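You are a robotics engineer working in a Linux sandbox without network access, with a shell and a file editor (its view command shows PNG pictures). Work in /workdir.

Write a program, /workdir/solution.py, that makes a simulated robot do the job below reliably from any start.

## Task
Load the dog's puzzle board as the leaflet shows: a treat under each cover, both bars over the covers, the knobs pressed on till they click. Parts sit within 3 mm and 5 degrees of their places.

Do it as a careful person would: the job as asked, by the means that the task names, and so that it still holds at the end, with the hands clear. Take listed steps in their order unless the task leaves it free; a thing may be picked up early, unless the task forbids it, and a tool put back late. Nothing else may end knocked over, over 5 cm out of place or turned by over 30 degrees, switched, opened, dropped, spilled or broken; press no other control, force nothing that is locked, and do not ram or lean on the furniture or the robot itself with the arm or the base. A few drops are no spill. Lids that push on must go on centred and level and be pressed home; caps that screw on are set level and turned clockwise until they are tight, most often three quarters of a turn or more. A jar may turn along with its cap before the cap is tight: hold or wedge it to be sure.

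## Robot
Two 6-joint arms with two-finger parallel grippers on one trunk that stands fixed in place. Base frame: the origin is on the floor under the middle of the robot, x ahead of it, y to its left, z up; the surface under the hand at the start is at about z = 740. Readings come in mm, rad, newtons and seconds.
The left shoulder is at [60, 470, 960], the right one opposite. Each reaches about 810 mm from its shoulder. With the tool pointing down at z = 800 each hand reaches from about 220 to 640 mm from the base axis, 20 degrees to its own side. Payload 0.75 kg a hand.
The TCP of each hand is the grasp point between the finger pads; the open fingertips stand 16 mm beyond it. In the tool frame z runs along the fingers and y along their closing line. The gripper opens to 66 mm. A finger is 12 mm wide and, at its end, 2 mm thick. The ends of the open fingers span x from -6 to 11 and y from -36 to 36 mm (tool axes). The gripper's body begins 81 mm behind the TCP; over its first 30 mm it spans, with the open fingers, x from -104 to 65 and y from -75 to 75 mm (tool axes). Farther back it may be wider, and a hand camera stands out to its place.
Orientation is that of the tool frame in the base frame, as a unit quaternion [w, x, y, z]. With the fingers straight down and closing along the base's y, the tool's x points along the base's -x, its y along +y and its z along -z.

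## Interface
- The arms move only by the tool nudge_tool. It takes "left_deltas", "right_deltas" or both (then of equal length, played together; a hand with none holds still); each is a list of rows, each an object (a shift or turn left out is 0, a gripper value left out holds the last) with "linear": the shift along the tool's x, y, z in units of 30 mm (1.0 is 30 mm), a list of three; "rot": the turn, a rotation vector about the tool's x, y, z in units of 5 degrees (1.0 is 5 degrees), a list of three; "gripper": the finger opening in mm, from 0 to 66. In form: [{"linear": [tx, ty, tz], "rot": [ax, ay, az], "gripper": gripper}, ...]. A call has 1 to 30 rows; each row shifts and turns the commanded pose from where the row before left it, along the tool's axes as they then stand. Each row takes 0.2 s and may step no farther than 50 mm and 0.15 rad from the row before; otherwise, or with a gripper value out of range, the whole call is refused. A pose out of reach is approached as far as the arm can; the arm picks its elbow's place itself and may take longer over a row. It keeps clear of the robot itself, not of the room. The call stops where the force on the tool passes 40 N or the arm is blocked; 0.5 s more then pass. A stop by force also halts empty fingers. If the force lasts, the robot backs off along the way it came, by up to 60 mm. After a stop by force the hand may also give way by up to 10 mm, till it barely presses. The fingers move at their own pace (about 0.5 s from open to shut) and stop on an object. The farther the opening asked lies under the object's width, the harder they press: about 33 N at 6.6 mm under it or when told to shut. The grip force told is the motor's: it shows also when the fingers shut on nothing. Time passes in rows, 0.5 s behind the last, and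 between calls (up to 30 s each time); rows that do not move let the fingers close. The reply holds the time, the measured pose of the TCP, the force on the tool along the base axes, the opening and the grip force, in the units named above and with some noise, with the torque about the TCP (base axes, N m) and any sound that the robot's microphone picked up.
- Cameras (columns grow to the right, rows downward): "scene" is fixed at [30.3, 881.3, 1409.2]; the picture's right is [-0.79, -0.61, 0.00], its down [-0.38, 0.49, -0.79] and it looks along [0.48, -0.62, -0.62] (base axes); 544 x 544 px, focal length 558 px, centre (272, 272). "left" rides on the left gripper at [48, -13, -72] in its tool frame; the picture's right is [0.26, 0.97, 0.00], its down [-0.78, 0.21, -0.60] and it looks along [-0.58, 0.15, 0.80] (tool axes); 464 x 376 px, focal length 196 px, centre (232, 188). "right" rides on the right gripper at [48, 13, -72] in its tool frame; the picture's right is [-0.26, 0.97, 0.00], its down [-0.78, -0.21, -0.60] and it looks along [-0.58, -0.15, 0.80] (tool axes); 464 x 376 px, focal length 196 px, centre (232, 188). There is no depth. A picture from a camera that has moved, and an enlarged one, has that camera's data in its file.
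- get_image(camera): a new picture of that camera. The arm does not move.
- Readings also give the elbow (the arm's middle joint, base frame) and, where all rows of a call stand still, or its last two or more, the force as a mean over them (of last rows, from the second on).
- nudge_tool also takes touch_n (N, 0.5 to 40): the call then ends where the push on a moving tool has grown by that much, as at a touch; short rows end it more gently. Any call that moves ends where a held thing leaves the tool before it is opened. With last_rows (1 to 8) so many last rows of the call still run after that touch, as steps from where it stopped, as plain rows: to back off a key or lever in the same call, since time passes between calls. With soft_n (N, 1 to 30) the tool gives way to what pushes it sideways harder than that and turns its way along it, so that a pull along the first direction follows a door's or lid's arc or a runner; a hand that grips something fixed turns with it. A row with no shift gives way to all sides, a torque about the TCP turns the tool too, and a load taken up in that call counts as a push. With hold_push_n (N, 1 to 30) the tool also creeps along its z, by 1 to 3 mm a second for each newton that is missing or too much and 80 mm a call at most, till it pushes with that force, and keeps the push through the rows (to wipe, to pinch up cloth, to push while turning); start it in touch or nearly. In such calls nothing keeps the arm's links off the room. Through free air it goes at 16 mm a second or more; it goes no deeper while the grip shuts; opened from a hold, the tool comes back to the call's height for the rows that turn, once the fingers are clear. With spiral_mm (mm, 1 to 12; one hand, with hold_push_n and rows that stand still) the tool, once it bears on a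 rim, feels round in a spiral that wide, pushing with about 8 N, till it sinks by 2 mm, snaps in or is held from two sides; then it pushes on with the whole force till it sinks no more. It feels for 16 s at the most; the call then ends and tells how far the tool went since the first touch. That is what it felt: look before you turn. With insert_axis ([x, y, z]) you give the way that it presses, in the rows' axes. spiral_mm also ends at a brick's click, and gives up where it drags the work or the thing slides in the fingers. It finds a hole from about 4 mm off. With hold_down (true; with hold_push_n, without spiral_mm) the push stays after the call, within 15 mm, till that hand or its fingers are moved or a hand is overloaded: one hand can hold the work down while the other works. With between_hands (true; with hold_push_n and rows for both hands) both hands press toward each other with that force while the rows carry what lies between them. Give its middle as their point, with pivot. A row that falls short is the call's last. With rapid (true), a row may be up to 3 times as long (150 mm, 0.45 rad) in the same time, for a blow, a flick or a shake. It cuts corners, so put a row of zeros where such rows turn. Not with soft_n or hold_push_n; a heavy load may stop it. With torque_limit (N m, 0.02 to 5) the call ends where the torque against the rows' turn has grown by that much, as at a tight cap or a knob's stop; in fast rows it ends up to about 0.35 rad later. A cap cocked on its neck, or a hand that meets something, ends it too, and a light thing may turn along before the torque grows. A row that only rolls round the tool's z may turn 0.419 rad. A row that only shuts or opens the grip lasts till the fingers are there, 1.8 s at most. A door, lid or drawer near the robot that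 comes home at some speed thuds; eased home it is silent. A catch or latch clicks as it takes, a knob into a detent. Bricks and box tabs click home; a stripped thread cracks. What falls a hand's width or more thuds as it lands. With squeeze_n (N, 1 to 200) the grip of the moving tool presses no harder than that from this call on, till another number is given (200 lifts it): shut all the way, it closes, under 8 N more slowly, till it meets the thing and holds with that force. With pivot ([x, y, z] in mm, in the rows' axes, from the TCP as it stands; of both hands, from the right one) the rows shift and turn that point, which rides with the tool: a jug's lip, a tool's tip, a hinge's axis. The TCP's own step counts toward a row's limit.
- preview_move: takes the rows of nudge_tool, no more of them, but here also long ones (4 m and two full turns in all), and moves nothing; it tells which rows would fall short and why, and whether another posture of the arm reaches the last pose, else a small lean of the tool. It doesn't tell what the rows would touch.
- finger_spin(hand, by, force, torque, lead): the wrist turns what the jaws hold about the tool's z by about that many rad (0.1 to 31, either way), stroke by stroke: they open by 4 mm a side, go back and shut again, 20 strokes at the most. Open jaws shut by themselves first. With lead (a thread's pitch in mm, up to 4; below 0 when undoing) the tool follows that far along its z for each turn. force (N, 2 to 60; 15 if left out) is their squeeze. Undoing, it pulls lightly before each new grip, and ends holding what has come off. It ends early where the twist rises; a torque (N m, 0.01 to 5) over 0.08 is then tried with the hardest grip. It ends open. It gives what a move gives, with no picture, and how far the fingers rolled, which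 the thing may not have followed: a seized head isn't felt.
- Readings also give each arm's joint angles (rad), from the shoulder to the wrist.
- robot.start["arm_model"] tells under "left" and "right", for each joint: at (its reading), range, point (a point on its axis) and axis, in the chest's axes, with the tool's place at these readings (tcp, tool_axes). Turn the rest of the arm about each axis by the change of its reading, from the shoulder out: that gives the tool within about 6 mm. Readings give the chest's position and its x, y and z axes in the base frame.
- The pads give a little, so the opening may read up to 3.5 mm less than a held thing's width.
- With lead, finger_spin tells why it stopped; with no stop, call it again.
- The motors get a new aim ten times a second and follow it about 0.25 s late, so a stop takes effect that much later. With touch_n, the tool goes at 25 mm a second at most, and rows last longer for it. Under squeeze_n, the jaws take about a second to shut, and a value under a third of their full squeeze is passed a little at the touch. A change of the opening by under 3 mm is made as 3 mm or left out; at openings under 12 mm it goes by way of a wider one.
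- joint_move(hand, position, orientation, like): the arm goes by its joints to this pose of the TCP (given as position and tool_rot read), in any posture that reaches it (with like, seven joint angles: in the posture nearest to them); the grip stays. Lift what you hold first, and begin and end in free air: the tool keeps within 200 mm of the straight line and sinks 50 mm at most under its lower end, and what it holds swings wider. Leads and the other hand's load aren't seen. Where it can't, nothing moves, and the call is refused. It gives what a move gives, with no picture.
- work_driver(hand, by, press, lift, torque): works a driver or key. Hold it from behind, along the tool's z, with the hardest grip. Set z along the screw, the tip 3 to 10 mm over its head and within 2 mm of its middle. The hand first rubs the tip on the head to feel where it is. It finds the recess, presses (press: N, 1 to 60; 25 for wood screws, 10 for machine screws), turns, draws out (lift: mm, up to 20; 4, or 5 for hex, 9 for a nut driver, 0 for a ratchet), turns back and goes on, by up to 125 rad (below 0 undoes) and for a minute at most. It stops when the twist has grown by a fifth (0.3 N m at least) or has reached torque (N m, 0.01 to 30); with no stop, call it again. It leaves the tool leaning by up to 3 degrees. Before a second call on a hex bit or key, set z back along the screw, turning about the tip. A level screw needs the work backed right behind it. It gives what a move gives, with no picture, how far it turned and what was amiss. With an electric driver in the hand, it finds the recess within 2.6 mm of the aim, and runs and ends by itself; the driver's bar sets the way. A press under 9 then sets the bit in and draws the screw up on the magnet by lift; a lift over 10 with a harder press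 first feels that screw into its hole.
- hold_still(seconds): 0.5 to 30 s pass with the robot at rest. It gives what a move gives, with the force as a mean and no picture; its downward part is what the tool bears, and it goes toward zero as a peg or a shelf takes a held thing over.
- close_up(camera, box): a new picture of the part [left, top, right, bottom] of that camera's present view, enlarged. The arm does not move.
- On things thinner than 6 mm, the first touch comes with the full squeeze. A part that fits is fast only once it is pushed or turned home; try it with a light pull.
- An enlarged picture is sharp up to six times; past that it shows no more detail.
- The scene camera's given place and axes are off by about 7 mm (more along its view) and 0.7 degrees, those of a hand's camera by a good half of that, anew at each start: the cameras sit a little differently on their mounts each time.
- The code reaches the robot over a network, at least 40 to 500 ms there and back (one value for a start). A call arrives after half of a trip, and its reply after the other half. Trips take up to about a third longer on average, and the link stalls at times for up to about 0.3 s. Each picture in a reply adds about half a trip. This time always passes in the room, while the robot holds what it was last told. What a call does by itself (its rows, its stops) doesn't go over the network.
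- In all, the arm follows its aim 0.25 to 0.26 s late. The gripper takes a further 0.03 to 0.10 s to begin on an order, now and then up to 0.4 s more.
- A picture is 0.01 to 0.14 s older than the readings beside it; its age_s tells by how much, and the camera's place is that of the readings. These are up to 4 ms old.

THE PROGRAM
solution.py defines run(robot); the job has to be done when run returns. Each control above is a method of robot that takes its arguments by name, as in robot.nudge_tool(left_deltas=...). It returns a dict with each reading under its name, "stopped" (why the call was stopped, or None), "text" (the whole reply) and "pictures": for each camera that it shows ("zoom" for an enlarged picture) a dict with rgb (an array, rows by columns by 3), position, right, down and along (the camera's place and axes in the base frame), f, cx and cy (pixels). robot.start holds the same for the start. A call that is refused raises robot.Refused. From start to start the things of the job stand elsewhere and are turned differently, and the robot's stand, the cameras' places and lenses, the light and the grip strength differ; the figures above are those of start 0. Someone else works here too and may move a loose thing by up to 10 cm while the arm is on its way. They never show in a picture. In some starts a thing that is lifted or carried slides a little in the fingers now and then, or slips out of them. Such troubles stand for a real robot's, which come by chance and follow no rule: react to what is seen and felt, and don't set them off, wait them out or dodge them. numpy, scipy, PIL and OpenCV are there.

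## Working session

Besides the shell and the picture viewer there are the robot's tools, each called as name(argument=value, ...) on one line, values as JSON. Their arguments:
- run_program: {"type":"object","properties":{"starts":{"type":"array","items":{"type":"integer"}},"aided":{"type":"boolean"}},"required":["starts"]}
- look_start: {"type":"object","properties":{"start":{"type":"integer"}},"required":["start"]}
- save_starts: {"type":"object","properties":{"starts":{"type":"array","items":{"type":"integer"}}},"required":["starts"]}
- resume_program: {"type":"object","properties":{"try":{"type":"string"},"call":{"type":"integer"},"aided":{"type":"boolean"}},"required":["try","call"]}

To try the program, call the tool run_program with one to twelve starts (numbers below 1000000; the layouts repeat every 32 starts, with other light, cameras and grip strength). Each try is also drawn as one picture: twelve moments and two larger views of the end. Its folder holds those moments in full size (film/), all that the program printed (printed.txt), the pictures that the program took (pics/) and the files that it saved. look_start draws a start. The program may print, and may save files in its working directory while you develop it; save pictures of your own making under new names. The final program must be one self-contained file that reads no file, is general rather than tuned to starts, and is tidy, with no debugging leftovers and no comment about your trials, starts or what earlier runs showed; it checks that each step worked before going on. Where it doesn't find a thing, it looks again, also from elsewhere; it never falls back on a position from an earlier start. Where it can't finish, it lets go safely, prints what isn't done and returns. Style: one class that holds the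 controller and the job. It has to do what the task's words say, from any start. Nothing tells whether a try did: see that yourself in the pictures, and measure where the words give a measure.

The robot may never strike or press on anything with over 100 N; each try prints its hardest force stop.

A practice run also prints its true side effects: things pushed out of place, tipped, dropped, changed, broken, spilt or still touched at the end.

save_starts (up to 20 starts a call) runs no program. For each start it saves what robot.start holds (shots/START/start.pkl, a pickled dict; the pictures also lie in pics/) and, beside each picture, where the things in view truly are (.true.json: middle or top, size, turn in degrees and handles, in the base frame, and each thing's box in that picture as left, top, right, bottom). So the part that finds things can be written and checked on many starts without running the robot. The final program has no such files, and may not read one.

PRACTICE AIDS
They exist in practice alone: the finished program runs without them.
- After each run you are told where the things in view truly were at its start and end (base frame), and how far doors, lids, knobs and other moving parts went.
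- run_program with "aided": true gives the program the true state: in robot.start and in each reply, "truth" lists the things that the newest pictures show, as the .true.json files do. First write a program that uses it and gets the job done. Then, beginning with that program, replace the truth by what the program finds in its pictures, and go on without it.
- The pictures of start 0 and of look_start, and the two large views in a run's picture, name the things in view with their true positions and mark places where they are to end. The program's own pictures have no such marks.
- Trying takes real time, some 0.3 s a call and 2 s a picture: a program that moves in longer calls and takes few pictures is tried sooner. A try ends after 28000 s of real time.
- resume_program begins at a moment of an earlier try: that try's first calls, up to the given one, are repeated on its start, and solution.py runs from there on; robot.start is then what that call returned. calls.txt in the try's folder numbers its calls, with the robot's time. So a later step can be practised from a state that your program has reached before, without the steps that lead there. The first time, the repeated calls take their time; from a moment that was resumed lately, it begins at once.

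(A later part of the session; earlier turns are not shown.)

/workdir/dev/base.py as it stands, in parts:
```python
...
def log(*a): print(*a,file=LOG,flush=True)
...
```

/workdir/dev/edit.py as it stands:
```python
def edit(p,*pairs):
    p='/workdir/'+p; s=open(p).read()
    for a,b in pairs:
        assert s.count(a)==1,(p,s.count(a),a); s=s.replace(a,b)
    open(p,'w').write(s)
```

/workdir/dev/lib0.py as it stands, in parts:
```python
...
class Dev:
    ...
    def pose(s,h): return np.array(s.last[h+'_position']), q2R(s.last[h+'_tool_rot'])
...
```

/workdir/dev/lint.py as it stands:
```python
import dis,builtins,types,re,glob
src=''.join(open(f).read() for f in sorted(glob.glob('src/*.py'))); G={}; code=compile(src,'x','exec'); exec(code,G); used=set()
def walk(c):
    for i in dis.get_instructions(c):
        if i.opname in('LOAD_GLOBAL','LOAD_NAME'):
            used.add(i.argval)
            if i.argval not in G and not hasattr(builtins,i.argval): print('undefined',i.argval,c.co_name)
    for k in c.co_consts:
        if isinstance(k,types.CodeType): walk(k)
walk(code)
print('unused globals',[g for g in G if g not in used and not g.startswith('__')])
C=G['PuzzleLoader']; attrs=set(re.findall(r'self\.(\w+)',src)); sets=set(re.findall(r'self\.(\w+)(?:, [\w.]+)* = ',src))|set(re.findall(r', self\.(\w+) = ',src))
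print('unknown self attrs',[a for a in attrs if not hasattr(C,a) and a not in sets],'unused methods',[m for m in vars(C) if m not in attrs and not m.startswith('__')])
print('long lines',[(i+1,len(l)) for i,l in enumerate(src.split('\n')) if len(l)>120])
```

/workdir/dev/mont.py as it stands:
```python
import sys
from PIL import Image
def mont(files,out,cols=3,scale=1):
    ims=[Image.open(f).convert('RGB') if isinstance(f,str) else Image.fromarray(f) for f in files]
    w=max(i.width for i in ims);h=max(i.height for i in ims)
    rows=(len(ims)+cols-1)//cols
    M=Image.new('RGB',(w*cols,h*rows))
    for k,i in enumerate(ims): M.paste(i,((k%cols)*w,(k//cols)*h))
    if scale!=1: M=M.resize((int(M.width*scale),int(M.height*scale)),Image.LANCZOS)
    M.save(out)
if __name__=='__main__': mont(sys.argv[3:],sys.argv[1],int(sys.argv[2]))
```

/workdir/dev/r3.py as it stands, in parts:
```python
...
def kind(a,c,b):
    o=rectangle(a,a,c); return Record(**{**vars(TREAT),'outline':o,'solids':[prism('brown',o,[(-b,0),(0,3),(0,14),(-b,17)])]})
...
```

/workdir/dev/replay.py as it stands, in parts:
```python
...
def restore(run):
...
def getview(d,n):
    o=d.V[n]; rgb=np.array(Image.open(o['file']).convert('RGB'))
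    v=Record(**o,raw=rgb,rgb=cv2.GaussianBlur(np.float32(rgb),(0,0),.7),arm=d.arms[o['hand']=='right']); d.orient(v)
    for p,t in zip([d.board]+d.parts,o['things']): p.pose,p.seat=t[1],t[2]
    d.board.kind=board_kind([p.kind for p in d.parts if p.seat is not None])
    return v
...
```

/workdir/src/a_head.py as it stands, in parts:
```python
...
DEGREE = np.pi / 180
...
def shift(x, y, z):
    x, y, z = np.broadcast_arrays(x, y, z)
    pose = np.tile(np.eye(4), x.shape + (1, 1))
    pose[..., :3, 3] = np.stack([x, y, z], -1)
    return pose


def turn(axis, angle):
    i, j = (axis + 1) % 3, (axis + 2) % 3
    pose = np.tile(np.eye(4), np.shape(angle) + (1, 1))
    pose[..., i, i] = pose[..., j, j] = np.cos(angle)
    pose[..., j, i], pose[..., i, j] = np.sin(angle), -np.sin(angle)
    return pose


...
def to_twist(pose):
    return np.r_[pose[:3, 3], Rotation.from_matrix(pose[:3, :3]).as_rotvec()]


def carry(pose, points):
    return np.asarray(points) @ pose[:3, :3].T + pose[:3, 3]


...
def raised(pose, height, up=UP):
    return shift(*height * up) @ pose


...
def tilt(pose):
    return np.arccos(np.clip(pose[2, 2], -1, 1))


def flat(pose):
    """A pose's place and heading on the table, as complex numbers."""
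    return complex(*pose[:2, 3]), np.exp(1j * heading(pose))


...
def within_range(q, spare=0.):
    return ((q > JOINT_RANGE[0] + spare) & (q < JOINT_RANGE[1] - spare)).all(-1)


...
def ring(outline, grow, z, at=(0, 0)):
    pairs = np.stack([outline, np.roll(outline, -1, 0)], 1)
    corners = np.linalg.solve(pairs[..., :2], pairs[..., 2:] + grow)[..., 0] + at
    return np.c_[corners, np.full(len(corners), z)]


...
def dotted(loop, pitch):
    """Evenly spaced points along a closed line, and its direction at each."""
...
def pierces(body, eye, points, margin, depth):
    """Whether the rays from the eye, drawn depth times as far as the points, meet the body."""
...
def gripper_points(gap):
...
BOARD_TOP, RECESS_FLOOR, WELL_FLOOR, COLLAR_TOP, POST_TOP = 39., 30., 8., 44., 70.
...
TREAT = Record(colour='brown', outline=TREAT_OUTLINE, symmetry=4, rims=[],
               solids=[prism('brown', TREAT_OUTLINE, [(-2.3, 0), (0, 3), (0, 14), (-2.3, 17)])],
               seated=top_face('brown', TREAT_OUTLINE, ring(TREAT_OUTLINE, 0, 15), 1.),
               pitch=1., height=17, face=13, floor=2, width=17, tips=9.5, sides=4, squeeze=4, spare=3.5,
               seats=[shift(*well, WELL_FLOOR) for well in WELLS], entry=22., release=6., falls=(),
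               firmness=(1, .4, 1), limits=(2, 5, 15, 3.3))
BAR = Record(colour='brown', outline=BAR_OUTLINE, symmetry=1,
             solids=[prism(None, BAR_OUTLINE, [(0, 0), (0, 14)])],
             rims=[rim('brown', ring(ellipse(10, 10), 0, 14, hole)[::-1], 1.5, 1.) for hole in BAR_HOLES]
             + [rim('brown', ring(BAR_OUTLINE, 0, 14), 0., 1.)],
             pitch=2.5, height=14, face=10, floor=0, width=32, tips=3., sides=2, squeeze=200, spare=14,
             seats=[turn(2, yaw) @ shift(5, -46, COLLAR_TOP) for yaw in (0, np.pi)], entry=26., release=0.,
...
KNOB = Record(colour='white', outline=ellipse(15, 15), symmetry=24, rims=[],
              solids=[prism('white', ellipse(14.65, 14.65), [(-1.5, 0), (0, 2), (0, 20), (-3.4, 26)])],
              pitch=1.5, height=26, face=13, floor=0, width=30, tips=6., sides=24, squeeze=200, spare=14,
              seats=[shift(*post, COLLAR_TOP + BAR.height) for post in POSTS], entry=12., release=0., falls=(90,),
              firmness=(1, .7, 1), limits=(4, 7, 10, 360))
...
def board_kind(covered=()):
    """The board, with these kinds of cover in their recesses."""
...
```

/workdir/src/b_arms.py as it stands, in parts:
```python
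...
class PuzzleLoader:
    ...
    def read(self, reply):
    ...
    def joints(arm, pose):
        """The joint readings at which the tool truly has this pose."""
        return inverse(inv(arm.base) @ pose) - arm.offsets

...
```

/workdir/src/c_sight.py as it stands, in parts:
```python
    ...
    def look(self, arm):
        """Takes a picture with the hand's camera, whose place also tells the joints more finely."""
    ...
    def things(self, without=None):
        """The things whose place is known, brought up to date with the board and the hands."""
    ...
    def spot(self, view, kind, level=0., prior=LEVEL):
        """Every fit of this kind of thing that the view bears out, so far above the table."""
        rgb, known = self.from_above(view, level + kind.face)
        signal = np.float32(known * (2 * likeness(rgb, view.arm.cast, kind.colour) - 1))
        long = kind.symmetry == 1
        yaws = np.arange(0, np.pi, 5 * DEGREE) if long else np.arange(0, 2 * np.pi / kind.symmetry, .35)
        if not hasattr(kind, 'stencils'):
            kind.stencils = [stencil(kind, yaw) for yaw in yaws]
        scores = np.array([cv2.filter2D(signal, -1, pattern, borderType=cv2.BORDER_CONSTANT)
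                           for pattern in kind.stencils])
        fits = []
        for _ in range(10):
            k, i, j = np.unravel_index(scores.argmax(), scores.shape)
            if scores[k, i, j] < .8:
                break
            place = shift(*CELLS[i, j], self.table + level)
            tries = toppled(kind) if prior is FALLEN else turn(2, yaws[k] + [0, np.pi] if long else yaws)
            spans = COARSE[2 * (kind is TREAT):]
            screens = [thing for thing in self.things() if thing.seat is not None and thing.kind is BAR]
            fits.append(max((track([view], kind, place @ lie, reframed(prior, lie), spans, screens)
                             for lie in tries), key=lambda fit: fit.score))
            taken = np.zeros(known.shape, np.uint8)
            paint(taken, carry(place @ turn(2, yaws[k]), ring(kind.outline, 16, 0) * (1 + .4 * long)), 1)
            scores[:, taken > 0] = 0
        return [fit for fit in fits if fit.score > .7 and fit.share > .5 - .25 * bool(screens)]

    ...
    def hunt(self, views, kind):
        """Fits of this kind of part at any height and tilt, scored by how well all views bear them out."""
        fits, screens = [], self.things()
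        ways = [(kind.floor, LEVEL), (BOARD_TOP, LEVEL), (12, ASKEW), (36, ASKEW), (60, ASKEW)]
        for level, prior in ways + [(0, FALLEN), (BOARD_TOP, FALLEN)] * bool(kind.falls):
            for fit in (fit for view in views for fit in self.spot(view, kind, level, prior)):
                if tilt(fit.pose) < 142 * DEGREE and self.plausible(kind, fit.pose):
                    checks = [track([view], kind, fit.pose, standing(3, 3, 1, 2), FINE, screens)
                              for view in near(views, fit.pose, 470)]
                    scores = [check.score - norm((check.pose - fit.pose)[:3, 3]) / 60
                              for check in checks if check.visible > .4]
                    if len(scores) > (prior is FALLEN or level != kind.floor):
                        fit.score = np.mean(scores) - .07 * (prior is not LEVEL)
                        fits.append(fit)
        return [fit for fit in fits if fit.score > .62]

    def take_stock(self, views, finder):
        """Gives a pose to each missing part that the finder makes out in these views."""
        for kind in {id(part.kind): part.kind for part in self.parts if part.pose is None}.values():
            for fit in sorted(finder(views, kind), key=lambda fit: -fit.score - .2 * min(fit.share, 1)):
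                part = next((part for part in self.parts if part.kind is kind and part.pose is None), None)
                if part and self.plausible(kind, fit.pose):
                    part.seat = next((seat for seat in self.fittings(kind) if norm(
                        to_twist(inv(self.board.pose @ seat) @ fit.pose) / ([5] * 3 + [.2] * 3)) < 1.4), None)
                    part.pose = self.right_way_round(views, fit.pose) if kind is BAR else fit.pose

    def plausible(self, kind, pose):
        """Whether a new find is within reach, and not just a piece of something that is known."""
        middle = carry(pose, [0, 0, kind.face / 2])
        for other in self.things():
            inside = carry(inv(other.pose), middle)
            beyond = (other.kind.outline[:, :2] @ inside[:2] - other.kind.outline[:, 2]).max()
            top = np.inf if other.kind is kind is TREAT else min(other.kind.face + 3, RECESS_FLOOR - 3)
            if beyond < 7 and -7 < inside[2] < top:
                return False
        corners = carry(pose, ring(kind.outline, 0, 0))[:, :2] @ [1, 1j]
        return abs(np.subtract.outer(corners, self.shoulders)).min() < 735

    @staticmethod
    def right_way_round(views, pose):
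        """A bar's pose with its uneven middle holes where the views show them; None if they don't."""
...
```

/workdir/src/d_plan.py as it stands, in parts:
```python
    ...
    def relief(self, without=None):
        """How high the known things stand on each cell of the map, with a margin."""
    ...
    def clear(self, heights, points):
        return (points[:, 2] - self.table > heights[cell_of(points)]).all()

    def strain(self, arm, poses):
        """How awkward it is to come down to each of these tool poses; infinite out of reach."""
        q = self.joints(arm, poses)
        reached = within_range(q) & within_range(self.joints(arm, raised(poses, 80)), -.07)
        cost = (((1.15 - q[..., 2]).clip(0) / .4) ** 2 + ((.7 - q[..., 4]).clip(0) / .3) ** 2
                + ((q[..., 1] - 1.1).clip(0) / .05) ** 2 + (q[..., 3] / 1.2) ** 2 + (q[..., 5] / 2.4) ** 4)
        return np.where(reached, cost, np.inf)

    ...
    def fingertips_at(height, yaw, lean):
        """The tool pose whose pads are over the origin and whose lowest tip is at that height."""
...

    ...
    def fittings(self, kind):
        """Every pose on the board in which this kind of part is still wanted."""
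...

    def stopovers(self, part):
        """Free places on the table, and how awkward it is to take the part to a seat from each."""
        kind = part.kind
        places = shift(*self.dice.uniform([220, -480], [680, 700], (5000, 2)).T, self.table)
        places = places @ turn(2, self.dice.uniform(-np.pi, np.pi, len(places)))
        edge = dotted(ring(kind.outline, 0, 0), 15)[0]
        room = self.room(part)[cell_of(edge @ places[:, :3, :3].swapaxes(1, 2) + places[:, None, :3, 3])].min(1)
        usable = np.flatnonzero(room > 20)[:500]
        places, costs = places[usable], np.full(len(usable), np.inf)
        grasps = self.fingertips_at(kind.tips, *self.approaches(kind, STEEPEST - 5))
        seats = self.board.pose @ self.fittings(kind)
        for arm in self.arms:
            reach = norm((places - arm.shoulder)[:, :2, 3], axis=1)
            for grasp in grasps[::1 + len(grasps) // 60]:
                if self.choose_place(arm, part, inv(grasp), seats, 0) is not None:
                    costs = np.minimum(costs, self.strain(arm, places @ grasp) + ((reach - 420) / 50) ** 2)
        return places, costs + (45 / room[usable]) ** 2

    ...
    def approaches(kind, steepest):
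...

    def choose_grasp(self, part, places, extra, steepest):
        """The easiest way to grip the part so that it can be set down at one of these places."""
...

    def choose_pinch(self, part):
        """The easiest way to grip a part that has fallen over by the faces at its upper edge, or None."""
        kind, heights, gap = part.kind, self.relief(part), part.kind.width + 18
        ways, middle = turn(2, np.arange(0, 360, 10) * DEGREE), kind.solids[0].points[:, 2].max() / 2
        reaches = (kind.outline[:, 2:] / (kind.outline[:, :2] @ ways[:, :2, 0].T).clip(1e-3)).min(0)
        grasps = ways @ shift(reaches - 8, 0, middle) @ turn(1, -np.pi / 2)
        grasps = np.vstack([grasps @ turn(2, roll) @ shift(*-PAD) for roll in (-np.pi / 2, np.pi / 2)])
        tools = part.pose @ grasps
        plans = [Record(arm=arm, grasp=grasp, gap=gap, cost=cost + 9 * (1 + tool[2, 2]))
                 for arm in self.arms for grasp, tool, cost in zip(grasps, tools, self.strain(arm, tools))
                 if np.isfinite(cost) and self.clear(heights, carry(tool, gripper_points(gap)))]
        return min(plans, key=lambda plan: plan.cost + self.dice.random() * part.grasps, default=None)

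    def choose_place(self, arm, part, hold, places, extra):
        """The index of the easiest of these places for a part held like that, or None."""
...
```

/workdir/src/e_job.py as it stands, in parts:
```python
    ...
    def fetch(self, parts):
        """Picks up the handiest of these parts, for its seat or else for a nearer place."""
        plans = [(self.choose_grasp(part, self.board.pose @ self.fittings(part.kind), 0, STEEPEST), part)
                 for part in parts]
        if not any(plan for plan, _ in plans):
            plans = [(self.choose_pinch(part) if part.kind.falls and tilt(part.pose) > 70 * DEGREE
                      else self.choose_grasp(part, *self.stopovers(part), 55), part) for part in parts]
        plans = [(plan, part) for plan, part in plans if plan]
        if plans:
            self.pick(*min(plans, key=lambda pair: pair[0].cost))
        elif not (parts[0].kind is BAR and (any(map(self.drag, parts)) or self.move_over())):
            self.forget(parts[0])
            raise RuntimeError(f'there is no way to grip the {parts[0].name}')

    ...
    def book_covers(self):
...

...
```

View /workdir/tmp/a.png

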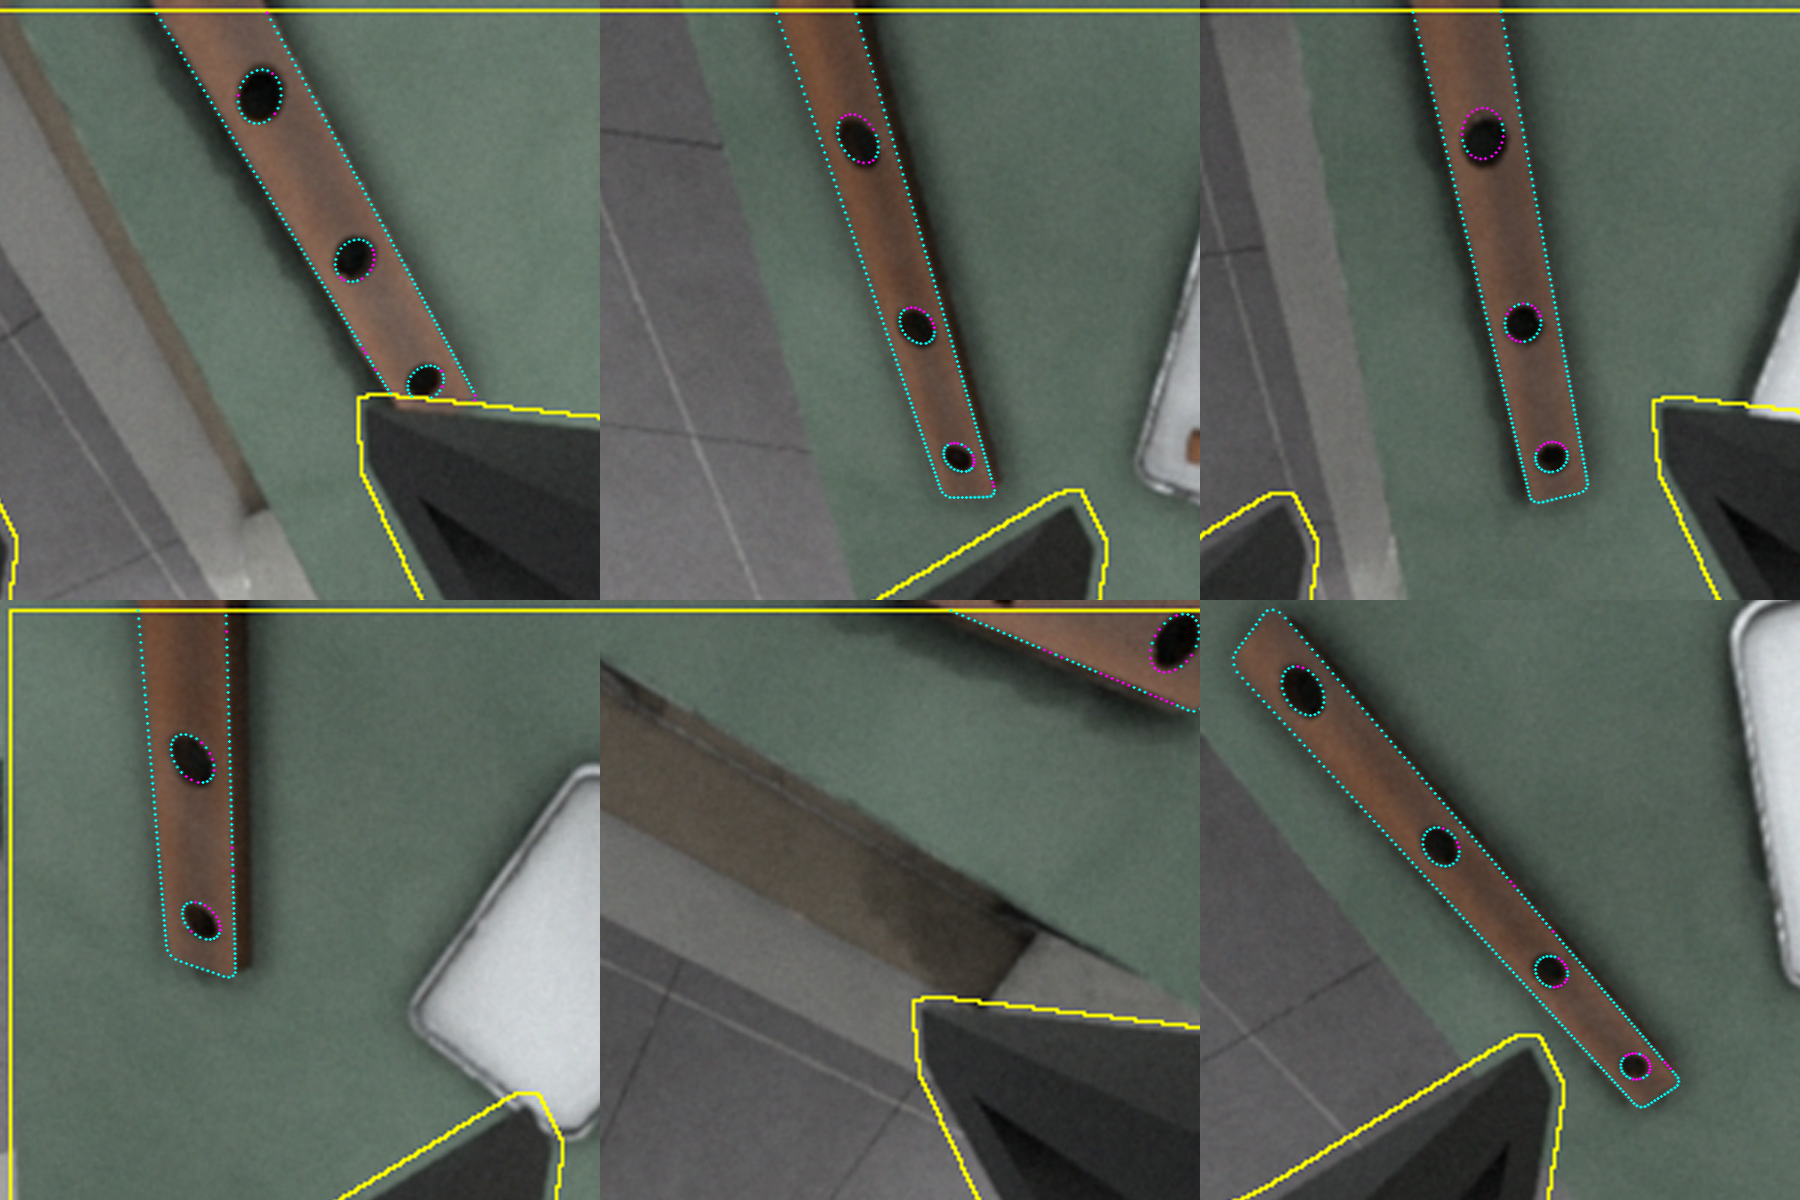

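```bash
cd /workdir && cat > tmp/m3.py <<'E'
exec(open('dev/replay.py').read())
d,L=restore('045_start28'); print(d.robot.start['arm_model']['left']['range'])
n,S=[m for m in L['marks'] if m[0]<=662][-1]; S=pickle.loads(S)
for p,t in zip([d.board]+d.parts,S['things']): vars(p).update(t)
d.board.kind=board_kind([p.kind for p in d.parts if p.seat is not None])
k=d.parts[15]; k.pose=shift(779.5,311.3,741.3); arm=d.arms[0]; print(arm.offsets)
y,l=d.approaches(KNOB,70); G=d.fingertips_at(KNOB.tips,y,l); st=d.strain(arm,k.pose@G)
H=d.relief(k)
for i in np.flatnonzero(np.isfinite(st)): print(round(y[i]/DEGREE),round(l[i]/DEGREE),st[i].round(1),d.joints(arm,k.pose@G[i]),d.joints(arm,raised(k.pose@G[i],80)),d.clear(H,carry(k.pose@G[i],gripper_points(52))),carry(k.pose@G[i],gripper_points(52))[:,2].min().round(1))
for _ in range(4):
    P,C=d.stopovers(k); print(len(P),np.isfinite(C).sum(),[(d.choose_place(arm,k,inv(G[i]),P,C),np.isfinite(d.strain(arm,P@G[i])+C).sum()) for i in np.flatnonzero(np.isfinite(st))])
E
python3 tmp/m3.py; awk '/^\[680\] APPROACH/{f=1} f' runs/045_start28/log.txt | head -30 | cut -c1-170; grep -B14 "SETDOWN treat" runs/045_start29/log.txt | cut -c1-170
```

```text
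[[-3.05433, 3.05433], [-1.81514, 1.22173], [0.0, 0.0], [0.03491, 3.10669], [-3.05433, 3.05433], [-1.8326, 2.19911], [-3.05433, 3.05433]]
[ 0.    0.   -0.01 -0.02 -0.02  0.04]
0 60 8.1 [-0.29  1.2   0.9   1.52  0.27 -1.68] [-0.29  1.02  0.97  1.14  0.3  -1.3 ] False 740.3
500 168 [(None, np.int64(2))]
500 162 [(None, np.int64(3))]
500 186 [(None, np.int64(5))]
500 177 [(None, np.int64(3))]
[680] APPROACH knob left at [779.0 311.2 741.6] 11 tilt 0 lean 55 gap 52 t 1490.8
      [681] glide left to [771.5 311.6 839.2] miss [ 0.7  0.2 -0.5] q [-0.3  1.0  0.9  0.6  0.3 -0.7]
      [682] grip 52 -> 52.0 0.1 moved [ 0.2 -0.9  0.4]
   [683] refit knob True score 1.00 share 0.65 n1 moved [-1.0  0.3  0.4  0.0  0.0 -0.2] z 0.7
      [684] glide left to [770.4 311.8 794.5] miss [1.0 0.1 0.6] q [-0.3  1.1  0.9  0.8  0.3 -0.9]
   [685] refit knob True score 0.87 share 1.24 n2 moved [ 2.2 -0.1 -1.3  0.1  0.2  0.3] z -0.6
      [686] trim [ 2.1  0.7 -3.6 -0.0  0.3  0.2] -> [ 0.7 -1.3  0.9 -0.0 -0.1 -0.0] F [-7.0  2.0  3.0]
      [687] trim [ 0.7 -1.3 -8.7 -0.0 -0.1 -0.0] -> [-1.4  0.2 -3.6  0.6  0.7  0.1] F [-3.0  1.0  3.0]
      [688] trim [ -1.4   0.2 -10.5   0.6   0.7   0.1] -> [-0.0 -0.1  0.8  0.6  0.6  0.1] F [-3.0  1.0  3.0]
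      [689] trim [-0.0 -0.1 -9.7  0.6  0.6  0.1] -> [ 1.8  1.1  2.1  0.1 -0.4 -0.1] F [-5.0  3.0  4.0]
   arrived [ 2.6 -1.2 -0.2 -0.0  0.4 -0.1]
      [690] grip 0 -> 28.6 33.0 moved [ 0.2 -0.7  0.3]
      [691] glide left to [771.2 310.2 811.5] miss [2.1 1.8 0.7] q [-0.3  1.1  0.9  0.7  0.3 -0.8]
   [692] gauge  knob 0.30 [-0.7 -0.0 -0.3  0.0  0.4 -0.1] 0.38 [ 0.1  0.0 -2.0 -0.0  5.7  0.6]
[692] SETDOWN knob
[692] SETBACK there is no place for the knob
[692] SETDOWN knob
      [694] glide left to [273.7 175.9 777.0] miss [-3.1  2.9 -0.3] q [-0.6  0.7  1.8 -0.8  1.4  2.6]
      [695] trim [-3.4  3.1 -8.6  0.4  0.8  0.0] -> [-0.1  0.3  0.0 -0.6  0.1  0.1] F [-2.0  2.0  3.0]
      [696] trim [-0.1  0.3 -8.6 -0.6  0.1  0.1] -> [ 0.5  0.1  0.1 -0.6  0.2 -0.1] F [-3.0  2.0  4.0]
      [698] grip 44 -> 43.7 0.1 moved [ 0.2 -0.1  0.0]
      [699] glide left to [274.1 174.8 815.1] miss [-0.4  0.5  0.1] q [-0.6  0.6  1.8 -0.8  1.4  2.5]
[699] SEARCH knob [266.1 171.0 739.2] 0
      [700] glide left to [273.1 176.5 923.2] miss [ 0.7  0.6 -0.1] q [-0.9  0.2  1.8  0.0  1.2  1.0]
      [701] grip 66 -> 65.7 0.0 moved [0.3 0.3 0.1]
      [703] glide left to [260.2 169.3 923.4] miss [-0.9 -0.2  0.1] q [-1.0  0.2  1.9  0.0  1.2  0.0]
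      [705] glide left to [258.1 152.8 922.3] miss [0.9 0.1 0.5] q [-1.0  0.2  1.8  0.0  1.3 -1.0]
   FOUND knob (array([266.0, 170.6, 742.5]), 3, 0)
[706] APPROACH knob right at [266.0 170.6 742.5] 3 tilt 0 lean 25 gap 52 t 1552.7
      [707] glide left to [ 341.0  541.7 1060.0] miss [ 2.0  0.3 -1.6] q [ 0.2 -0.2  1.8  0.0  1.6 -0.0]
   RESULT treat [-0.5 -1.6  0.3  0.0  0.0 -2.4] 0.89
[320] APPROACH treat right at [ 414.6 -325.2  742.6] -22 tilt 0 lean 20 gap 39 t 597.9
      [321] glide left to [ 341.0  541.7 1060.0] miss [-0.0 -0.8 -2.4] q [ 0.3 -0.2  1.8 -0.0  1.6 -0.0]
      [322] glide right to [ 415.0 -323.9  833.8] miss [2.2 0.7 1.5] q [ 0.5  0.5  1.7 -0.2  1.2  2.5]
      [323] grip 39 -> 38.9 0.1 moved [-0.4 -0.3 -1.0]
   [324] refit treat True score 0.99 share 1.33 n1 moved [ 0.1 -1.1  0.4  0.0  0.0 -2.6] z 2.0
      [325] glide right to [ 414.8 -325.0  789.2] miss [ 2.3 -0.2  2.1] q [ 0.5  0.6  1.7 -0.2  1.1  2.6]
   [326] refit treat True score 0.99 share 1.39 n1 moved [-0.3 -0.4  0.0  0.0 -0.0 -0.9] z 2.1
      [327] trim [ 1.0 -0.3 -7.8 -0.1 -0.4 -1.0] -> [-1.8 -0.5 -1.6  0.0  0.7 -0.0] F [-2.0 -2.0  2.0]
      [328] trim [-1.8 -0.5 -9.4  0.0  0.7 -0.0] -> [-0.2 -0.2  2.0  0.1  0.2 -0.0] F [-4.0 -1.0  1.0]
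   arrived [ 0.9  0.0  1.8 -0.2  0.1  0.1]
      [329] grip 0 -> 16.5 2.6 moved [ 0.1 -0.0  0.0]
      [330] glide right to [ 414.7 -325.1  819.8] miss [2.0 0.5 3.0] q [ 0.5  0.5  1.7 -0.2  1.2  2.6]
   [331] gauge  treat 0.94 [ 0.3 -0.1  0.2  0.1  0.1  0.3] 0.96 [-0.1 -0.2  0.3  0.1  3.4  0.3]
[331] SETDOWN treat
--
      [347] glide right to [ 226.9 -164.4  833.2] miss [-0.0  0.1 -0.5] q [ 0.9  0.3  2.0  0.3  0.9 -2.2]
      [348] grip 39 -> 38.9 0.3 moved [-0.3 -0.3 -0.4]
   [349] refit treat True score 0.91 share 1.22 n1 moved [-0.3 -0.1 -0.7 -0.1 -0.1 -1.7] z 0.5
      [350] glide right to [ 226.9 -164.7  787.5] miss [ 0.2 -0.1 -1.4] q [ 0.9  0.4  2.1  0.4  0.8 -2.2]
   [351] refit treat True score 0.98 share 1.39 n1 moved [ 0.3  0.3 -0.9 -0.1 -0.1 -1.0] z -0.4
      [352] trim [-0.5  0.9 -5.1 -0.0  0.1 -1.0] -> [ 2.0 -0.4  0.8  0.0 -0.6  0.2] F [-0.0  1.0  2.0]
      [353] trim [ 2.0 -0.4 -6.9  0.0 -0.6  0.2] -> [ 0.3  2.1  1.2  0.6 -0.0 -0.7] F [ 0.0 -1.0  2.0]
      [354] trim [ 0.3  2.1 -5.6  0.6 -0.0 -0.7] -> [-0.9 -1.7 -0.9 -0.4  0.3  0.1] F [1.0 1.0 1.0]
   arrived [ 0.1 -1.8 -1.0  0.5  0.2 -0.0]
      [355] trim [-0.9 -1.7  0.0 -0.4  0.3  0.1] -> [ 0.6  2.2  0.3  0.6 -0.0  0.1] F [0.0 1.0 1.0]
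      [356] trim [ 0.6  2.2  0.0  0.6 -0.0  0.1] -> [ 0.1 -0.3  0.1 -0.1  0.1  0.2] F [0.0 1.0 2.0]
      [357] grip 0 -> 16.3 3.5 moved [ 0.0  0.3 -0.8]
      [358] glide right to [ 226.6 -163.9  818.8] miss [-0.0  1.6  1.7] q [ 0.9  0.3  2.0  0.4  0.9 -2.2]
   [359] gauge  treat 0.82 [-0.5 -0.0 -0.3  0.1 -0.2 -0.4] 0.86 [-0.5  0.0 -0.7  0.1  2.5  0.0]
[359] SETDOWN treat
```

```bash
cd /workdir && cat > tmp/m4.py <<'E'
import glob,re,numpy as np
num=lambda s:[float(x) for x in re.findall(r'-?\d+\.?\d*',s)]
seen={}
for f in sorted(glob.glob('runs/0[234]*_start*/log.txt')):
    s=int(f.split('start')[1].split('/')[0])%32
    for l in open(f):
        m=re.match(r'\[\d+\] APPROACH (.*) (left|right) at (\[.*\]) .*lean (-?\d+)',l)
        if m and m[1] not in('bar','board'):
            p=num(m[3]); r=np.hypot(p[0]-60,p[1]-(470 if m[2]=='left' else -470))
            k=(s,m[1])
            if r>seen.get(k,(0,))[0]: seen[k]=(round(r),p[:2],m[4],f.split('/')[1])
print(len({k[0] for k in seen}),'layouts')
for k,v in sorted(seen.items(),key=lambda kv:-kv[1][0])[:22]: print(k,v)
print([ (k[0],v[0]) for k,v in sorted(seen.items(),key=lambda kv:-kv[1][0]) if k[1]=='treat'][:8])
E
python3 tmp/m4.py
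cat > tmp/m5.py <<'E'
exec(open('dev/replay.py').read())
import time
d,L=restore('045_start28')
n,S=[m for m in L['marks'] if m[0]<=662][-1]; S=pickle.loads(S)
rng=np.random.default_rng(1)
for idx in (15,6,8,0):
    for p,t in zip([d.board]+d.parts,S['things']): vars(p).update(t)
    k=d.parts[idx]; k.seat=None; k.grasps=0
    if idx<12:
        for p in d.parts[12 if idx else 6:]: p.pose=p.seat=None
    out=[]; t=time.time()
    for R in (710,720,730,735,740,745,750,755,760):
        ok=0
        for _ in range(4):
            a=rng.uniform(-.25,.1); k.pose=shift(60+R*np.cos(a),470+R*np.sin(a),d.table+k.kind.floor)@turn(2,rng.uniform(0,6.3))
            got=[]; d.pick=lambda plan,part: got.append(plan); d.forget=lambda p:None
            try: d.fetch([k])
            except RuntimeError: pass
            ok+=bool(got)
        out.append(f'{R}:{ok}')
    print(k.name,out,round((time.time()-t)/36,1),'s')
E
python3 tmp/m5.py
```

```text
24 layouts
(12, 'round cover') (744, [800.6, 400.0], '55', '023_start12')
(13, 'round cover') (740, [785.3, 322.9], '50', '023_start13')
(28, 'knob') (736, [779.0, 311.2], '55', '045_start28')
(19, 'oval cover') (732, [787.4, 383.8], '50', '032_start19')
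(16, 'round cover') (725, [776.3, 359.3], '45', '032_start16')
(2, 'triangle cover') (723, [776.0, 370.5], '40', '028_start2')
(15, 'hexagon cover') (722, [765.1, 313.1], '45', '023_start15')
(11, 'pentagon cover') (712, [768.0, 398.5], '40', '023_start11')
(0, 'square cover') (709, [768.6, 437.7], '40', '021_start0')
(4, 'oval cover') (709, [751.0, 309.8], '40', '021_start4')
(21, 'knob') (707, [735.6, 263.2], '40', '032_start21')
(1, 'square cover') (704, [751.4, 335.9], '35', '028_start1')
(18, 'knob') (703, [673.2, 125.3], '40', '032_start18')
(5, 'knob') (701, [622.6, 52.0], '40', '022_start5')
(4, 'knob') (696, [642.5, 88.3], '35', '022_start36')
(9, 'square cover') (696, [750.3, 383.9], '30', '031_start41')
(8, 'oval cover') (695, [654.0, 108.8], '35', '023_start8')
(16, 'knob') (695, [666.9, 131.8], '35', '032_start16')
(9, 'treat') (694, [674.8, -147.1], '35', '031_start41')
(3, 'knob') (693, [746.3, 375.6], '30', '031_start35')
(14, 'square cover') (693, [753.3, 475.5], '30', '023_start14')
(5, 'round cover') (686, [447.0, 96.6], '20', '028_start5')
[(9, 694), (29, 649), (5, 647), (6, 636), (14, 634), (7, 632), (18, 630), (20, 615)]
knob ['710:4', '720:4', '730:4', '735:4', '740:0', '745:0', '750:0', '755:0', '760:0'] 0.2 s
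round cover ['710:4', '720:4', '730:4', '735:4', '740:4', '745:1', '750:0', '755:0', '760:0'] 0.1 s
triangle cover ['710:4', '720:4', '730:4', '735:4', '740:4', '745:2', '750:0', '755:0', '760:0'] 0.3 s
treat ['710:4', '720:3', '730:3', '735:1', '740:0', '745:0', '750:0', '755:0', '760:0'] 0.2 s
```

```bash
cd /workdir && python3 - <<'E'
exec(open('dev/edit.py').read())
edit('src/c_sight.py',
("""                             for lie in tries), key=lambda fit: fit.score))
""","""                             for lie in tries), key=lambda fit: fit.score))
            fits[-1].eye = view.pose[:3, 3]
"""),
("and self.plausible(kind, fit.pose):\n                    checks","and self.plausible(kind, fit):\n                    checks"),
('''        """Gives a pose to each missing part that the finder makes out in these views."""
        for kind in {id(part.kind): part.kind for part in self.parts if part.pose is None}.values():
            for fit in sorted(finder(views, kind), key=lambda fit: -fit.score - .2 * min(fit.share, 1)):
                part = next((part for part in self.parts if part.kind is kind and part.pose is None), None)
                if part and self.plausible(kind, fit.pose):
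                    part.seat = next((seat for seat in self.fittings(kind) if norm(
                        to_twist(inv(self.board.pose @ seat) @ fit.pose) / ([5] * 3 + [.2] * 3)) < 1.4), None)
                    part.pose = self.right_way_round(views, fit.pose) if kind is BAR else fit.pose

    def plausible(self, kind, pose):
        """Whether a new find is within reach, and not just a piece of something that is known."""
        middle = carry(pose, [0, 0, kind.face / 2])
        for other in self.things():
            inside = carry(inv(other.pose), middle)
            beyond = (other.kind.outline[:, :2] @ inside[:2] - other.kind.outline[:, 2]).max()
            top = np.inf if other.kind is kind is TREAT else min(other.kind.face + 3, RECESS_FLOOR - 3)
            if beyond < 7 and -7 < inside[2] < top:
                return False
        corners = carry(pose, ring(kind.outline, 0, 0))[:, :2] @ [1, 1j]
        return abs(np.subtract.outer(corners, self.shoulders)).min() < 735
''','''        """Gives a pose to each missing part that the finder makes out in these views, large ones first.

        A bar that does not show which way round it lies is only noted for a closer look.
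        """
        kinds = {id(part.kind): part.kind for part in self.parts if part.pose is None}.values()
        for kind in sorted(kinds, key=lambda kind: -kind.outline[:, 2].max()):
            missing = [part for part in self.parts if part.kind is kind and part.pose is None]
            fits = sorted(finder(views, kind), key=lambda fit: -fit.score - .2 * min(fit.share, 1))
            for fit in fits:
                if missing and self.plausible(kind, fit):
                    part = missing[0]
                    part.seat = next((seat for seat in self.fittings(kind) if norm(
                        to_twist(inv(self.board.pose @ seat) @ fit.pose) / ([5] * 3 + [.2] * 3)) < 1.4), None)
                    part.pose = self.right_way_round(views, fit.pose) if kind is BAR else fit.pose
                    if part.pose is not None or part.seat is not None:
                        missing.pop(0)
            for part, fit in zip(missing, (fit for fit in fits if self.plausible(kind, fit))):
                part.last = fit.pose[:3, 3]

    def plausible(self, kind, fit):
        """Whether a new find is within reach, and neither a piece nor a double of something that is known."""
        edge = carry(fit.pose, dotted(ring(kind.outline, 0, kind.face / 2), 6)[0])
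        for other in self.things():
            own_edge, eye = carry(inv(other.pose), edge), carry(inv(other.pose), fit.eye)
            middle = own_edge.mean(0)
            beyond = (other.kind.outline[:, :2] @ middle[:2] - other.kind.outline[:, 2]).max()
            if beyond < 7 and -7 < middle[2] < min(other.kind.face + 3, RECESS_FLOOR - 3):
                return False
            if other.kind is kind and pierces(kind.solids[0], eye, own_edge, 7, np.inf).mean() > .6:
                return False
        return abs(np.subtract.outer(edge[:, :2] @ [1, 1j], self.shoulders)).min() < 740
'''))
edit('src/d_plan.py',
('''    def strain(self, arm, poses):''','''    def strain(self, arm, poses, spare=0.):'''),
('''reached = within_range(q) & within''','''reached = within_range(q, spare) & within'''),
('''        """Free places on the table, and how awkward it is to take the part to a seat from each."""
''','''        """Free places on the table, and how awkward it is to take the part to a seat from each.

        A small part may go by way of a second such place.
        """
'''),
("np.full(len(usable), np.inf)","np.full(len(usable), np.inf if kind is BAR else 40.)"),
('''    def choose_pinch(self, part):
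        """The easiest way to grip a part that has fallen over by the faces at its upper edge, or None."""
        kind, heights, gap = part.kind, self.relief(part), part.kind.width + 18
''','''    def choose_among(self, part, grasps, extra):
        """The easiest of these grasps, by which a part is only moved to a better place, or None."""
        heights, gap, tools = self.relief(part), part.kind.width + 18, part.pose @ grasps
        plans = [Record(arm=arm, grasp=grasp, gap=gap, cost=cost) for arm in self.arms
                 for grasp, tool, cost in zip(grasps, tools, self.strain(arm, tools, -.02) + extra)
                 if np.isfinite(cost) and self.clear(heights, carry(tool, gripper_points(gap)))]
        return min(plans, key=lambda plan: plan.cost + self.dice.random() * part.grasps, default=None)

    def choose_stretch(self, part):
        """A way to grip a cover or a knob at the very end of an arm's reach, higher up than usual."""
        place, facing = flat(part.pose)
        yaw = np.angle(min(place - self.shoulders, key=abs) / facing)
        lifts, leans = (grid.ravel() for grid in np.meshgrid([3, 6, 9], np.arange(40, 66) * DEGREE))
        return self.choose_among(part, self.fingertips_at(part.kind.tips + lifts, yaw, leans), lifts / 2)

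    def choose_pinch(self, part):
        """A way to grip a part that has fallen over, by the faces at its upper edge."""
        kind = part.kind
'''),
('''        tools = part.pose @ grasps
        plans = [Record(arm=arm, grasp=grasp, gap=gap, cost=cost + 9 * (1 + tool[2, 2]))
                 for arm in self.arms for grasp, tool, cost in zip(grasps, tools, self.strain(arm, tools))
                 if np.isfinite(cost) and self.clear(heights, carry(tool, gripper_points(gap)))]
        return min(plans, key=lambda plan: plan.cost + self.dice.random() * part.grasps, default=None)
''','''        return self.choose_among(part, grasps, 9 * (1 + (part.pose @ grasps)[:, 2, 2]))

    def choose_detour(self, part):
        """A way to grip a part that cannot be taken straight to its seat, or None."""
        if part.kind.falls and tilt(part.pose) > 70 * DEGREE:
            return self.choose_pinch(part)
        plan = self.choose_grasp(part, *self.stopovers(part), 55)
        return plan if plan or part.kind is BAR or part.kind is TREAT else self.choose_stretch(part)
'''))
edit('src/e_job.py',('''            plans = [(self.choose_pinch(part) if part.kind.falls and tilt(part.pose) > 70 * DEGREE
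                      else self.choose_grasp(part, *self.stopovers(part), 55), part) for part in parts]
''','''            plans = [(self.choose_detour(part), part) for part in parts]
'''))
E
python3 dev/lint.py; python3 tmp/m5.py; cat dev/h9.py | head -40
```

```text
unused globals ['PuzzleLoader']
unknown self attrs [] unused methods ['work']
long lines []
knob ['710:4', '720:4', '730:4', '735:4', '740:4', '745:4', '750:0', '755:0', '760:0'] 0.2 s
round cover ['710:4', '720:4', '730:4', '735:4', '740:4', '745:4', '750:4', '755:4', '760:0'] 0.1 s
triangle cover ['710:4', '720:4', '730:4', '735:4', '740:4', '745:4', '750:4', '755:4', '760:0'] 0.2 s
treat ['710:4', '720:3', '730:3', '735:1', '740:0', '745:0', '750:0', '755:0', '760:0'] 0.2 s
exec(open('dev/replay.py').read())
name=sys.argv[1]; kind=KINDS[name]; C=[]
for run in sys.argv[3:]:
    d,L=restore(run); n0=[m[0] for m in L['marks'] if m[0]>0][0]
    S=pickle.loads([m[1] for m in L['marks'] if m[0]>0][0]); idx=[t['name'] for t in S['things']].index(name)
    first=None
    for n,o in d.V.items():
        for k,g,p,_,sc in o['fits']:
            if k==idx:
                v=getview(d,n); onb=norm((inv(d.board.pose)@p)[:2,3])<170
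                cls='held' if v.gap<20 else 'seat' if onb else 'table'
                if cls=='table' and first is None: first=p
                C.append((cls,v,p,scr(d,sc)))
    for n in d.V:
        if n<=n0:
            v=getview(d,n)
            if near([v],first,470) and track([v],kind,first,standing(3,3,1,2),(1.5,)).visible>.6: C.append(('survey',v,first,[]))
for g in eval(sys.argv[2]):
    GLARE.pop(kind.colour,None)
    if g: GLARE[kind.colour]=g
    R={}
    for cls,v,p,sc in C:
        f=track([v],kind.seated if cls=='seat' else kind,p,standing(3,3,1,3),FINE,sc); R.setdefault(cls,[]).append((f.score,norm((f.pose-p)[:2,3]),f.pose[2,3]-740))
    print(g,*[f'{k} n{len(r)} {np.mean(r,0).round(2)} low {np.percentile(np.array(r)[:,0],10):.2f};' for k,r in R.items()])
```

```bash
cd /workdir && nproc && cat > tmp/m6.py <<'E'
exec(open('dev/replay.py').read())
cv2.setNumThreads(1)
run=sys.argv[1]; d,L=restore(run); P=[d.board]+d.parts; out=[]
marks=[(n,pickle.loads(S)) for n,S in L['marks']]
lines=open(f'runs/{run}/log.txt').read().split('\n')
def load(S):
    for p,t in zip(P,S['things']): vars(p).update(t)
    d.book_covers()
def compare(tag,S):
    new=[(p.name,p.pose) for p in d.parts if p.pose is not None and p.seat is None]; old=[(t['name'],t['pose']) for t in S['things'][1:] if t['pose'] is not None and t['seat'] is None]
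    lone=lambda A,B:[(n,p[:3,3].round()) for n,p in A if not any(n==m and norm((p-q)[:3,3])<8 for m,q in B)]
    leads=[p.last.round() for p in d.parts if p.pose is None and p.last is not None and p.kind is BAR]
    if lone(new,old) or lone(old,new) or leads: out.append(f'{run} {tag} only new {lone(new,old)} only old {lone(old,new)} leads {leads}')
count=0
if marks[0][0]==0:
    n0,S=next(m for m in marks if m[0]>0); V=[getview(d,n) for n in d.V if n<=n0]; load(S)
    for p in d.parts: p.pose=None
    d.take_stock(V,d.sight); compare('survey',S); count+=1
for (a,S),(b,T) in zip(marks,marks[1:]):
    if b>a and any(l.startswith(f'[{a}] SEARCH') for l in lines) and count<9:
        V=[getview(d,n) for n in d.V if a<n<=b]; load(S)
        for p,t in zip(P,T['things']):
            if t['pose'] is None: p.pose=None
        d.take_stock(V,d.hunt); compare(f'search {a}',T); count+=1
print('\n'.join(out+[f'{run} {count} checked']))
E
(ls runs | grep -E "^(045|038|032|031|030|028)_" | OMP_NUM_THREADS=1 OPENBLAS_NUM_THREADS=1 timeout 560 xargs -P $(nproc) -n1 python3 tmp/m6.py) > tmp/o1.txt 2>&1; cat tmp/o1.txt | cut -c1-260
```

```text
2
028_start0 8 checked
028_start1 search 202 only new [('treat', array([421.,  30., 772.]))] only old [('treat', array([326., -13., 762.]))] leads []
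028_start1 search 209 only new [('treat', array([418.,  30., 779.]))] only old [('treat', array([254.,  -4., 760.]))] leads []
028_start1 search 300 only new [('treat', array([224., -95., 742.]))] only old [('treat', array([250.,  -5., 763.]))] leads []
028_start1 9 checked
028_start2 search 239 only new [('treat', array([498.,   3., 766.]))] only old [] leads []
028_start2 9 checked
028_start3 search 151 only new [('treat', array([425., -33., 763.]))] only old [] leads []
028_start3 search 373 only new [('square cover', array([421., 213., 763.]))] only old [] leads []
028_start3 search 380 only new [('square cover', array([421., 213., 763.]))] only old [] leads []
028_start3 search 537 only new [('square cover', array([421., 213., 763.]))] only old [] leads []
028_start3 search 564 only new [('square cover', array([421., 213., 764.]))] only old [] leads []
028_start3 search 572 only new [('square cover', array([421., 213., 764.]))] only old [] leads []
028_start3 search 578 only new [('square cover', array([421., 212., 763.]))] only old [] leads []
028_start3 9 checked
028_start5 search 413 only new [('round cover', array([441.,  88., 769.]))] only old [('round cover', array([447.,  95., 758.]))] leads []
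028_start5 search 435 only new [('round cover', array([441.,  88., 769.]))] only old [] leads []
028_start5 search 443 only new [('round cover', array([440.,  88., 770.]))] only old [('round cover', array([447.,  97., 762.]))] leads []
028_start5 search 463 only new [('round cover', array([440.,  88., 770.]))] only old [('round cover', array([449.,  95., 752.]))] leads []
028_start5 search 483 only new [('round cover', array([441.,  88., 770.]))] only old [] leads []
028_start5 search 491 only new [('round cover', array([441.,  88., 770.]))] only old [] leads []
028_start5 search 564 only new [('round cover', array([441.,  88., 769.]))] only old [('round cover', array([447.,  95., 755.]))] leads []
028_start5 9 checked
028_start4 search 176 only new [('treat', array([330., 103., 809.]))] only old [] leads []
028_start4 search 677 only new [('knob', array([ 355., -405.,  757.]))] only old [('knob', array([ 357., -395.,  742.]))] leads []
028_start4 9 checked
030_start32 4 checked
030_start38 3 checked
030_start40 1 checked
031_start35 3 checked
030_start66 search 289 only new [('treat', array([274., 140., 742.]))] only old [('treat', array([390.,  52., 761.]))] leads []
030_start66 7 checked
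031_start37 1 checked
031_start39 2 checked
031_start42 1 checked
```

```bash
cd /workdir && ls && wc -l src/* && (timeout 500 python3 tmp/m6.py 045_start29 2>&1 | tail -40)
```

```text
build.sh
dev
final.sh
old
pics
runs
shots
solution.py
src
start0
tmp
  507 src/a_head.py
  223 src/b_arms.py
  336 src/c_sight.py
  199 src/d_plan.py
  320 src/e_job.py
 1585 total
045_start29 survey only new [] only old [] leads [array([ 422., -503.,  741.])]
045_start29 search 75 only new [] only old [('bar', array([ 552., -168.,  753.]))] leads [array([ 423., -504.,  742.])]
045_start29 search 629 only new [] only old [] leads [array([ 554., -163.,  742.])]
045_start29 search 636 only new [] only old [] leads [array([ 554., -163.,  742.])]
045_start29 search 642 only new [] only old [] leads [array([ 423., -504.,  742.])]
045_start29 search 668 only new [] only old [] leads [array([ 554., -163.,  742.])]
045_start29 search 674 only new [] only old [] leads [array([ 554., -163.,  742.])]
045_start29 9 checked
```

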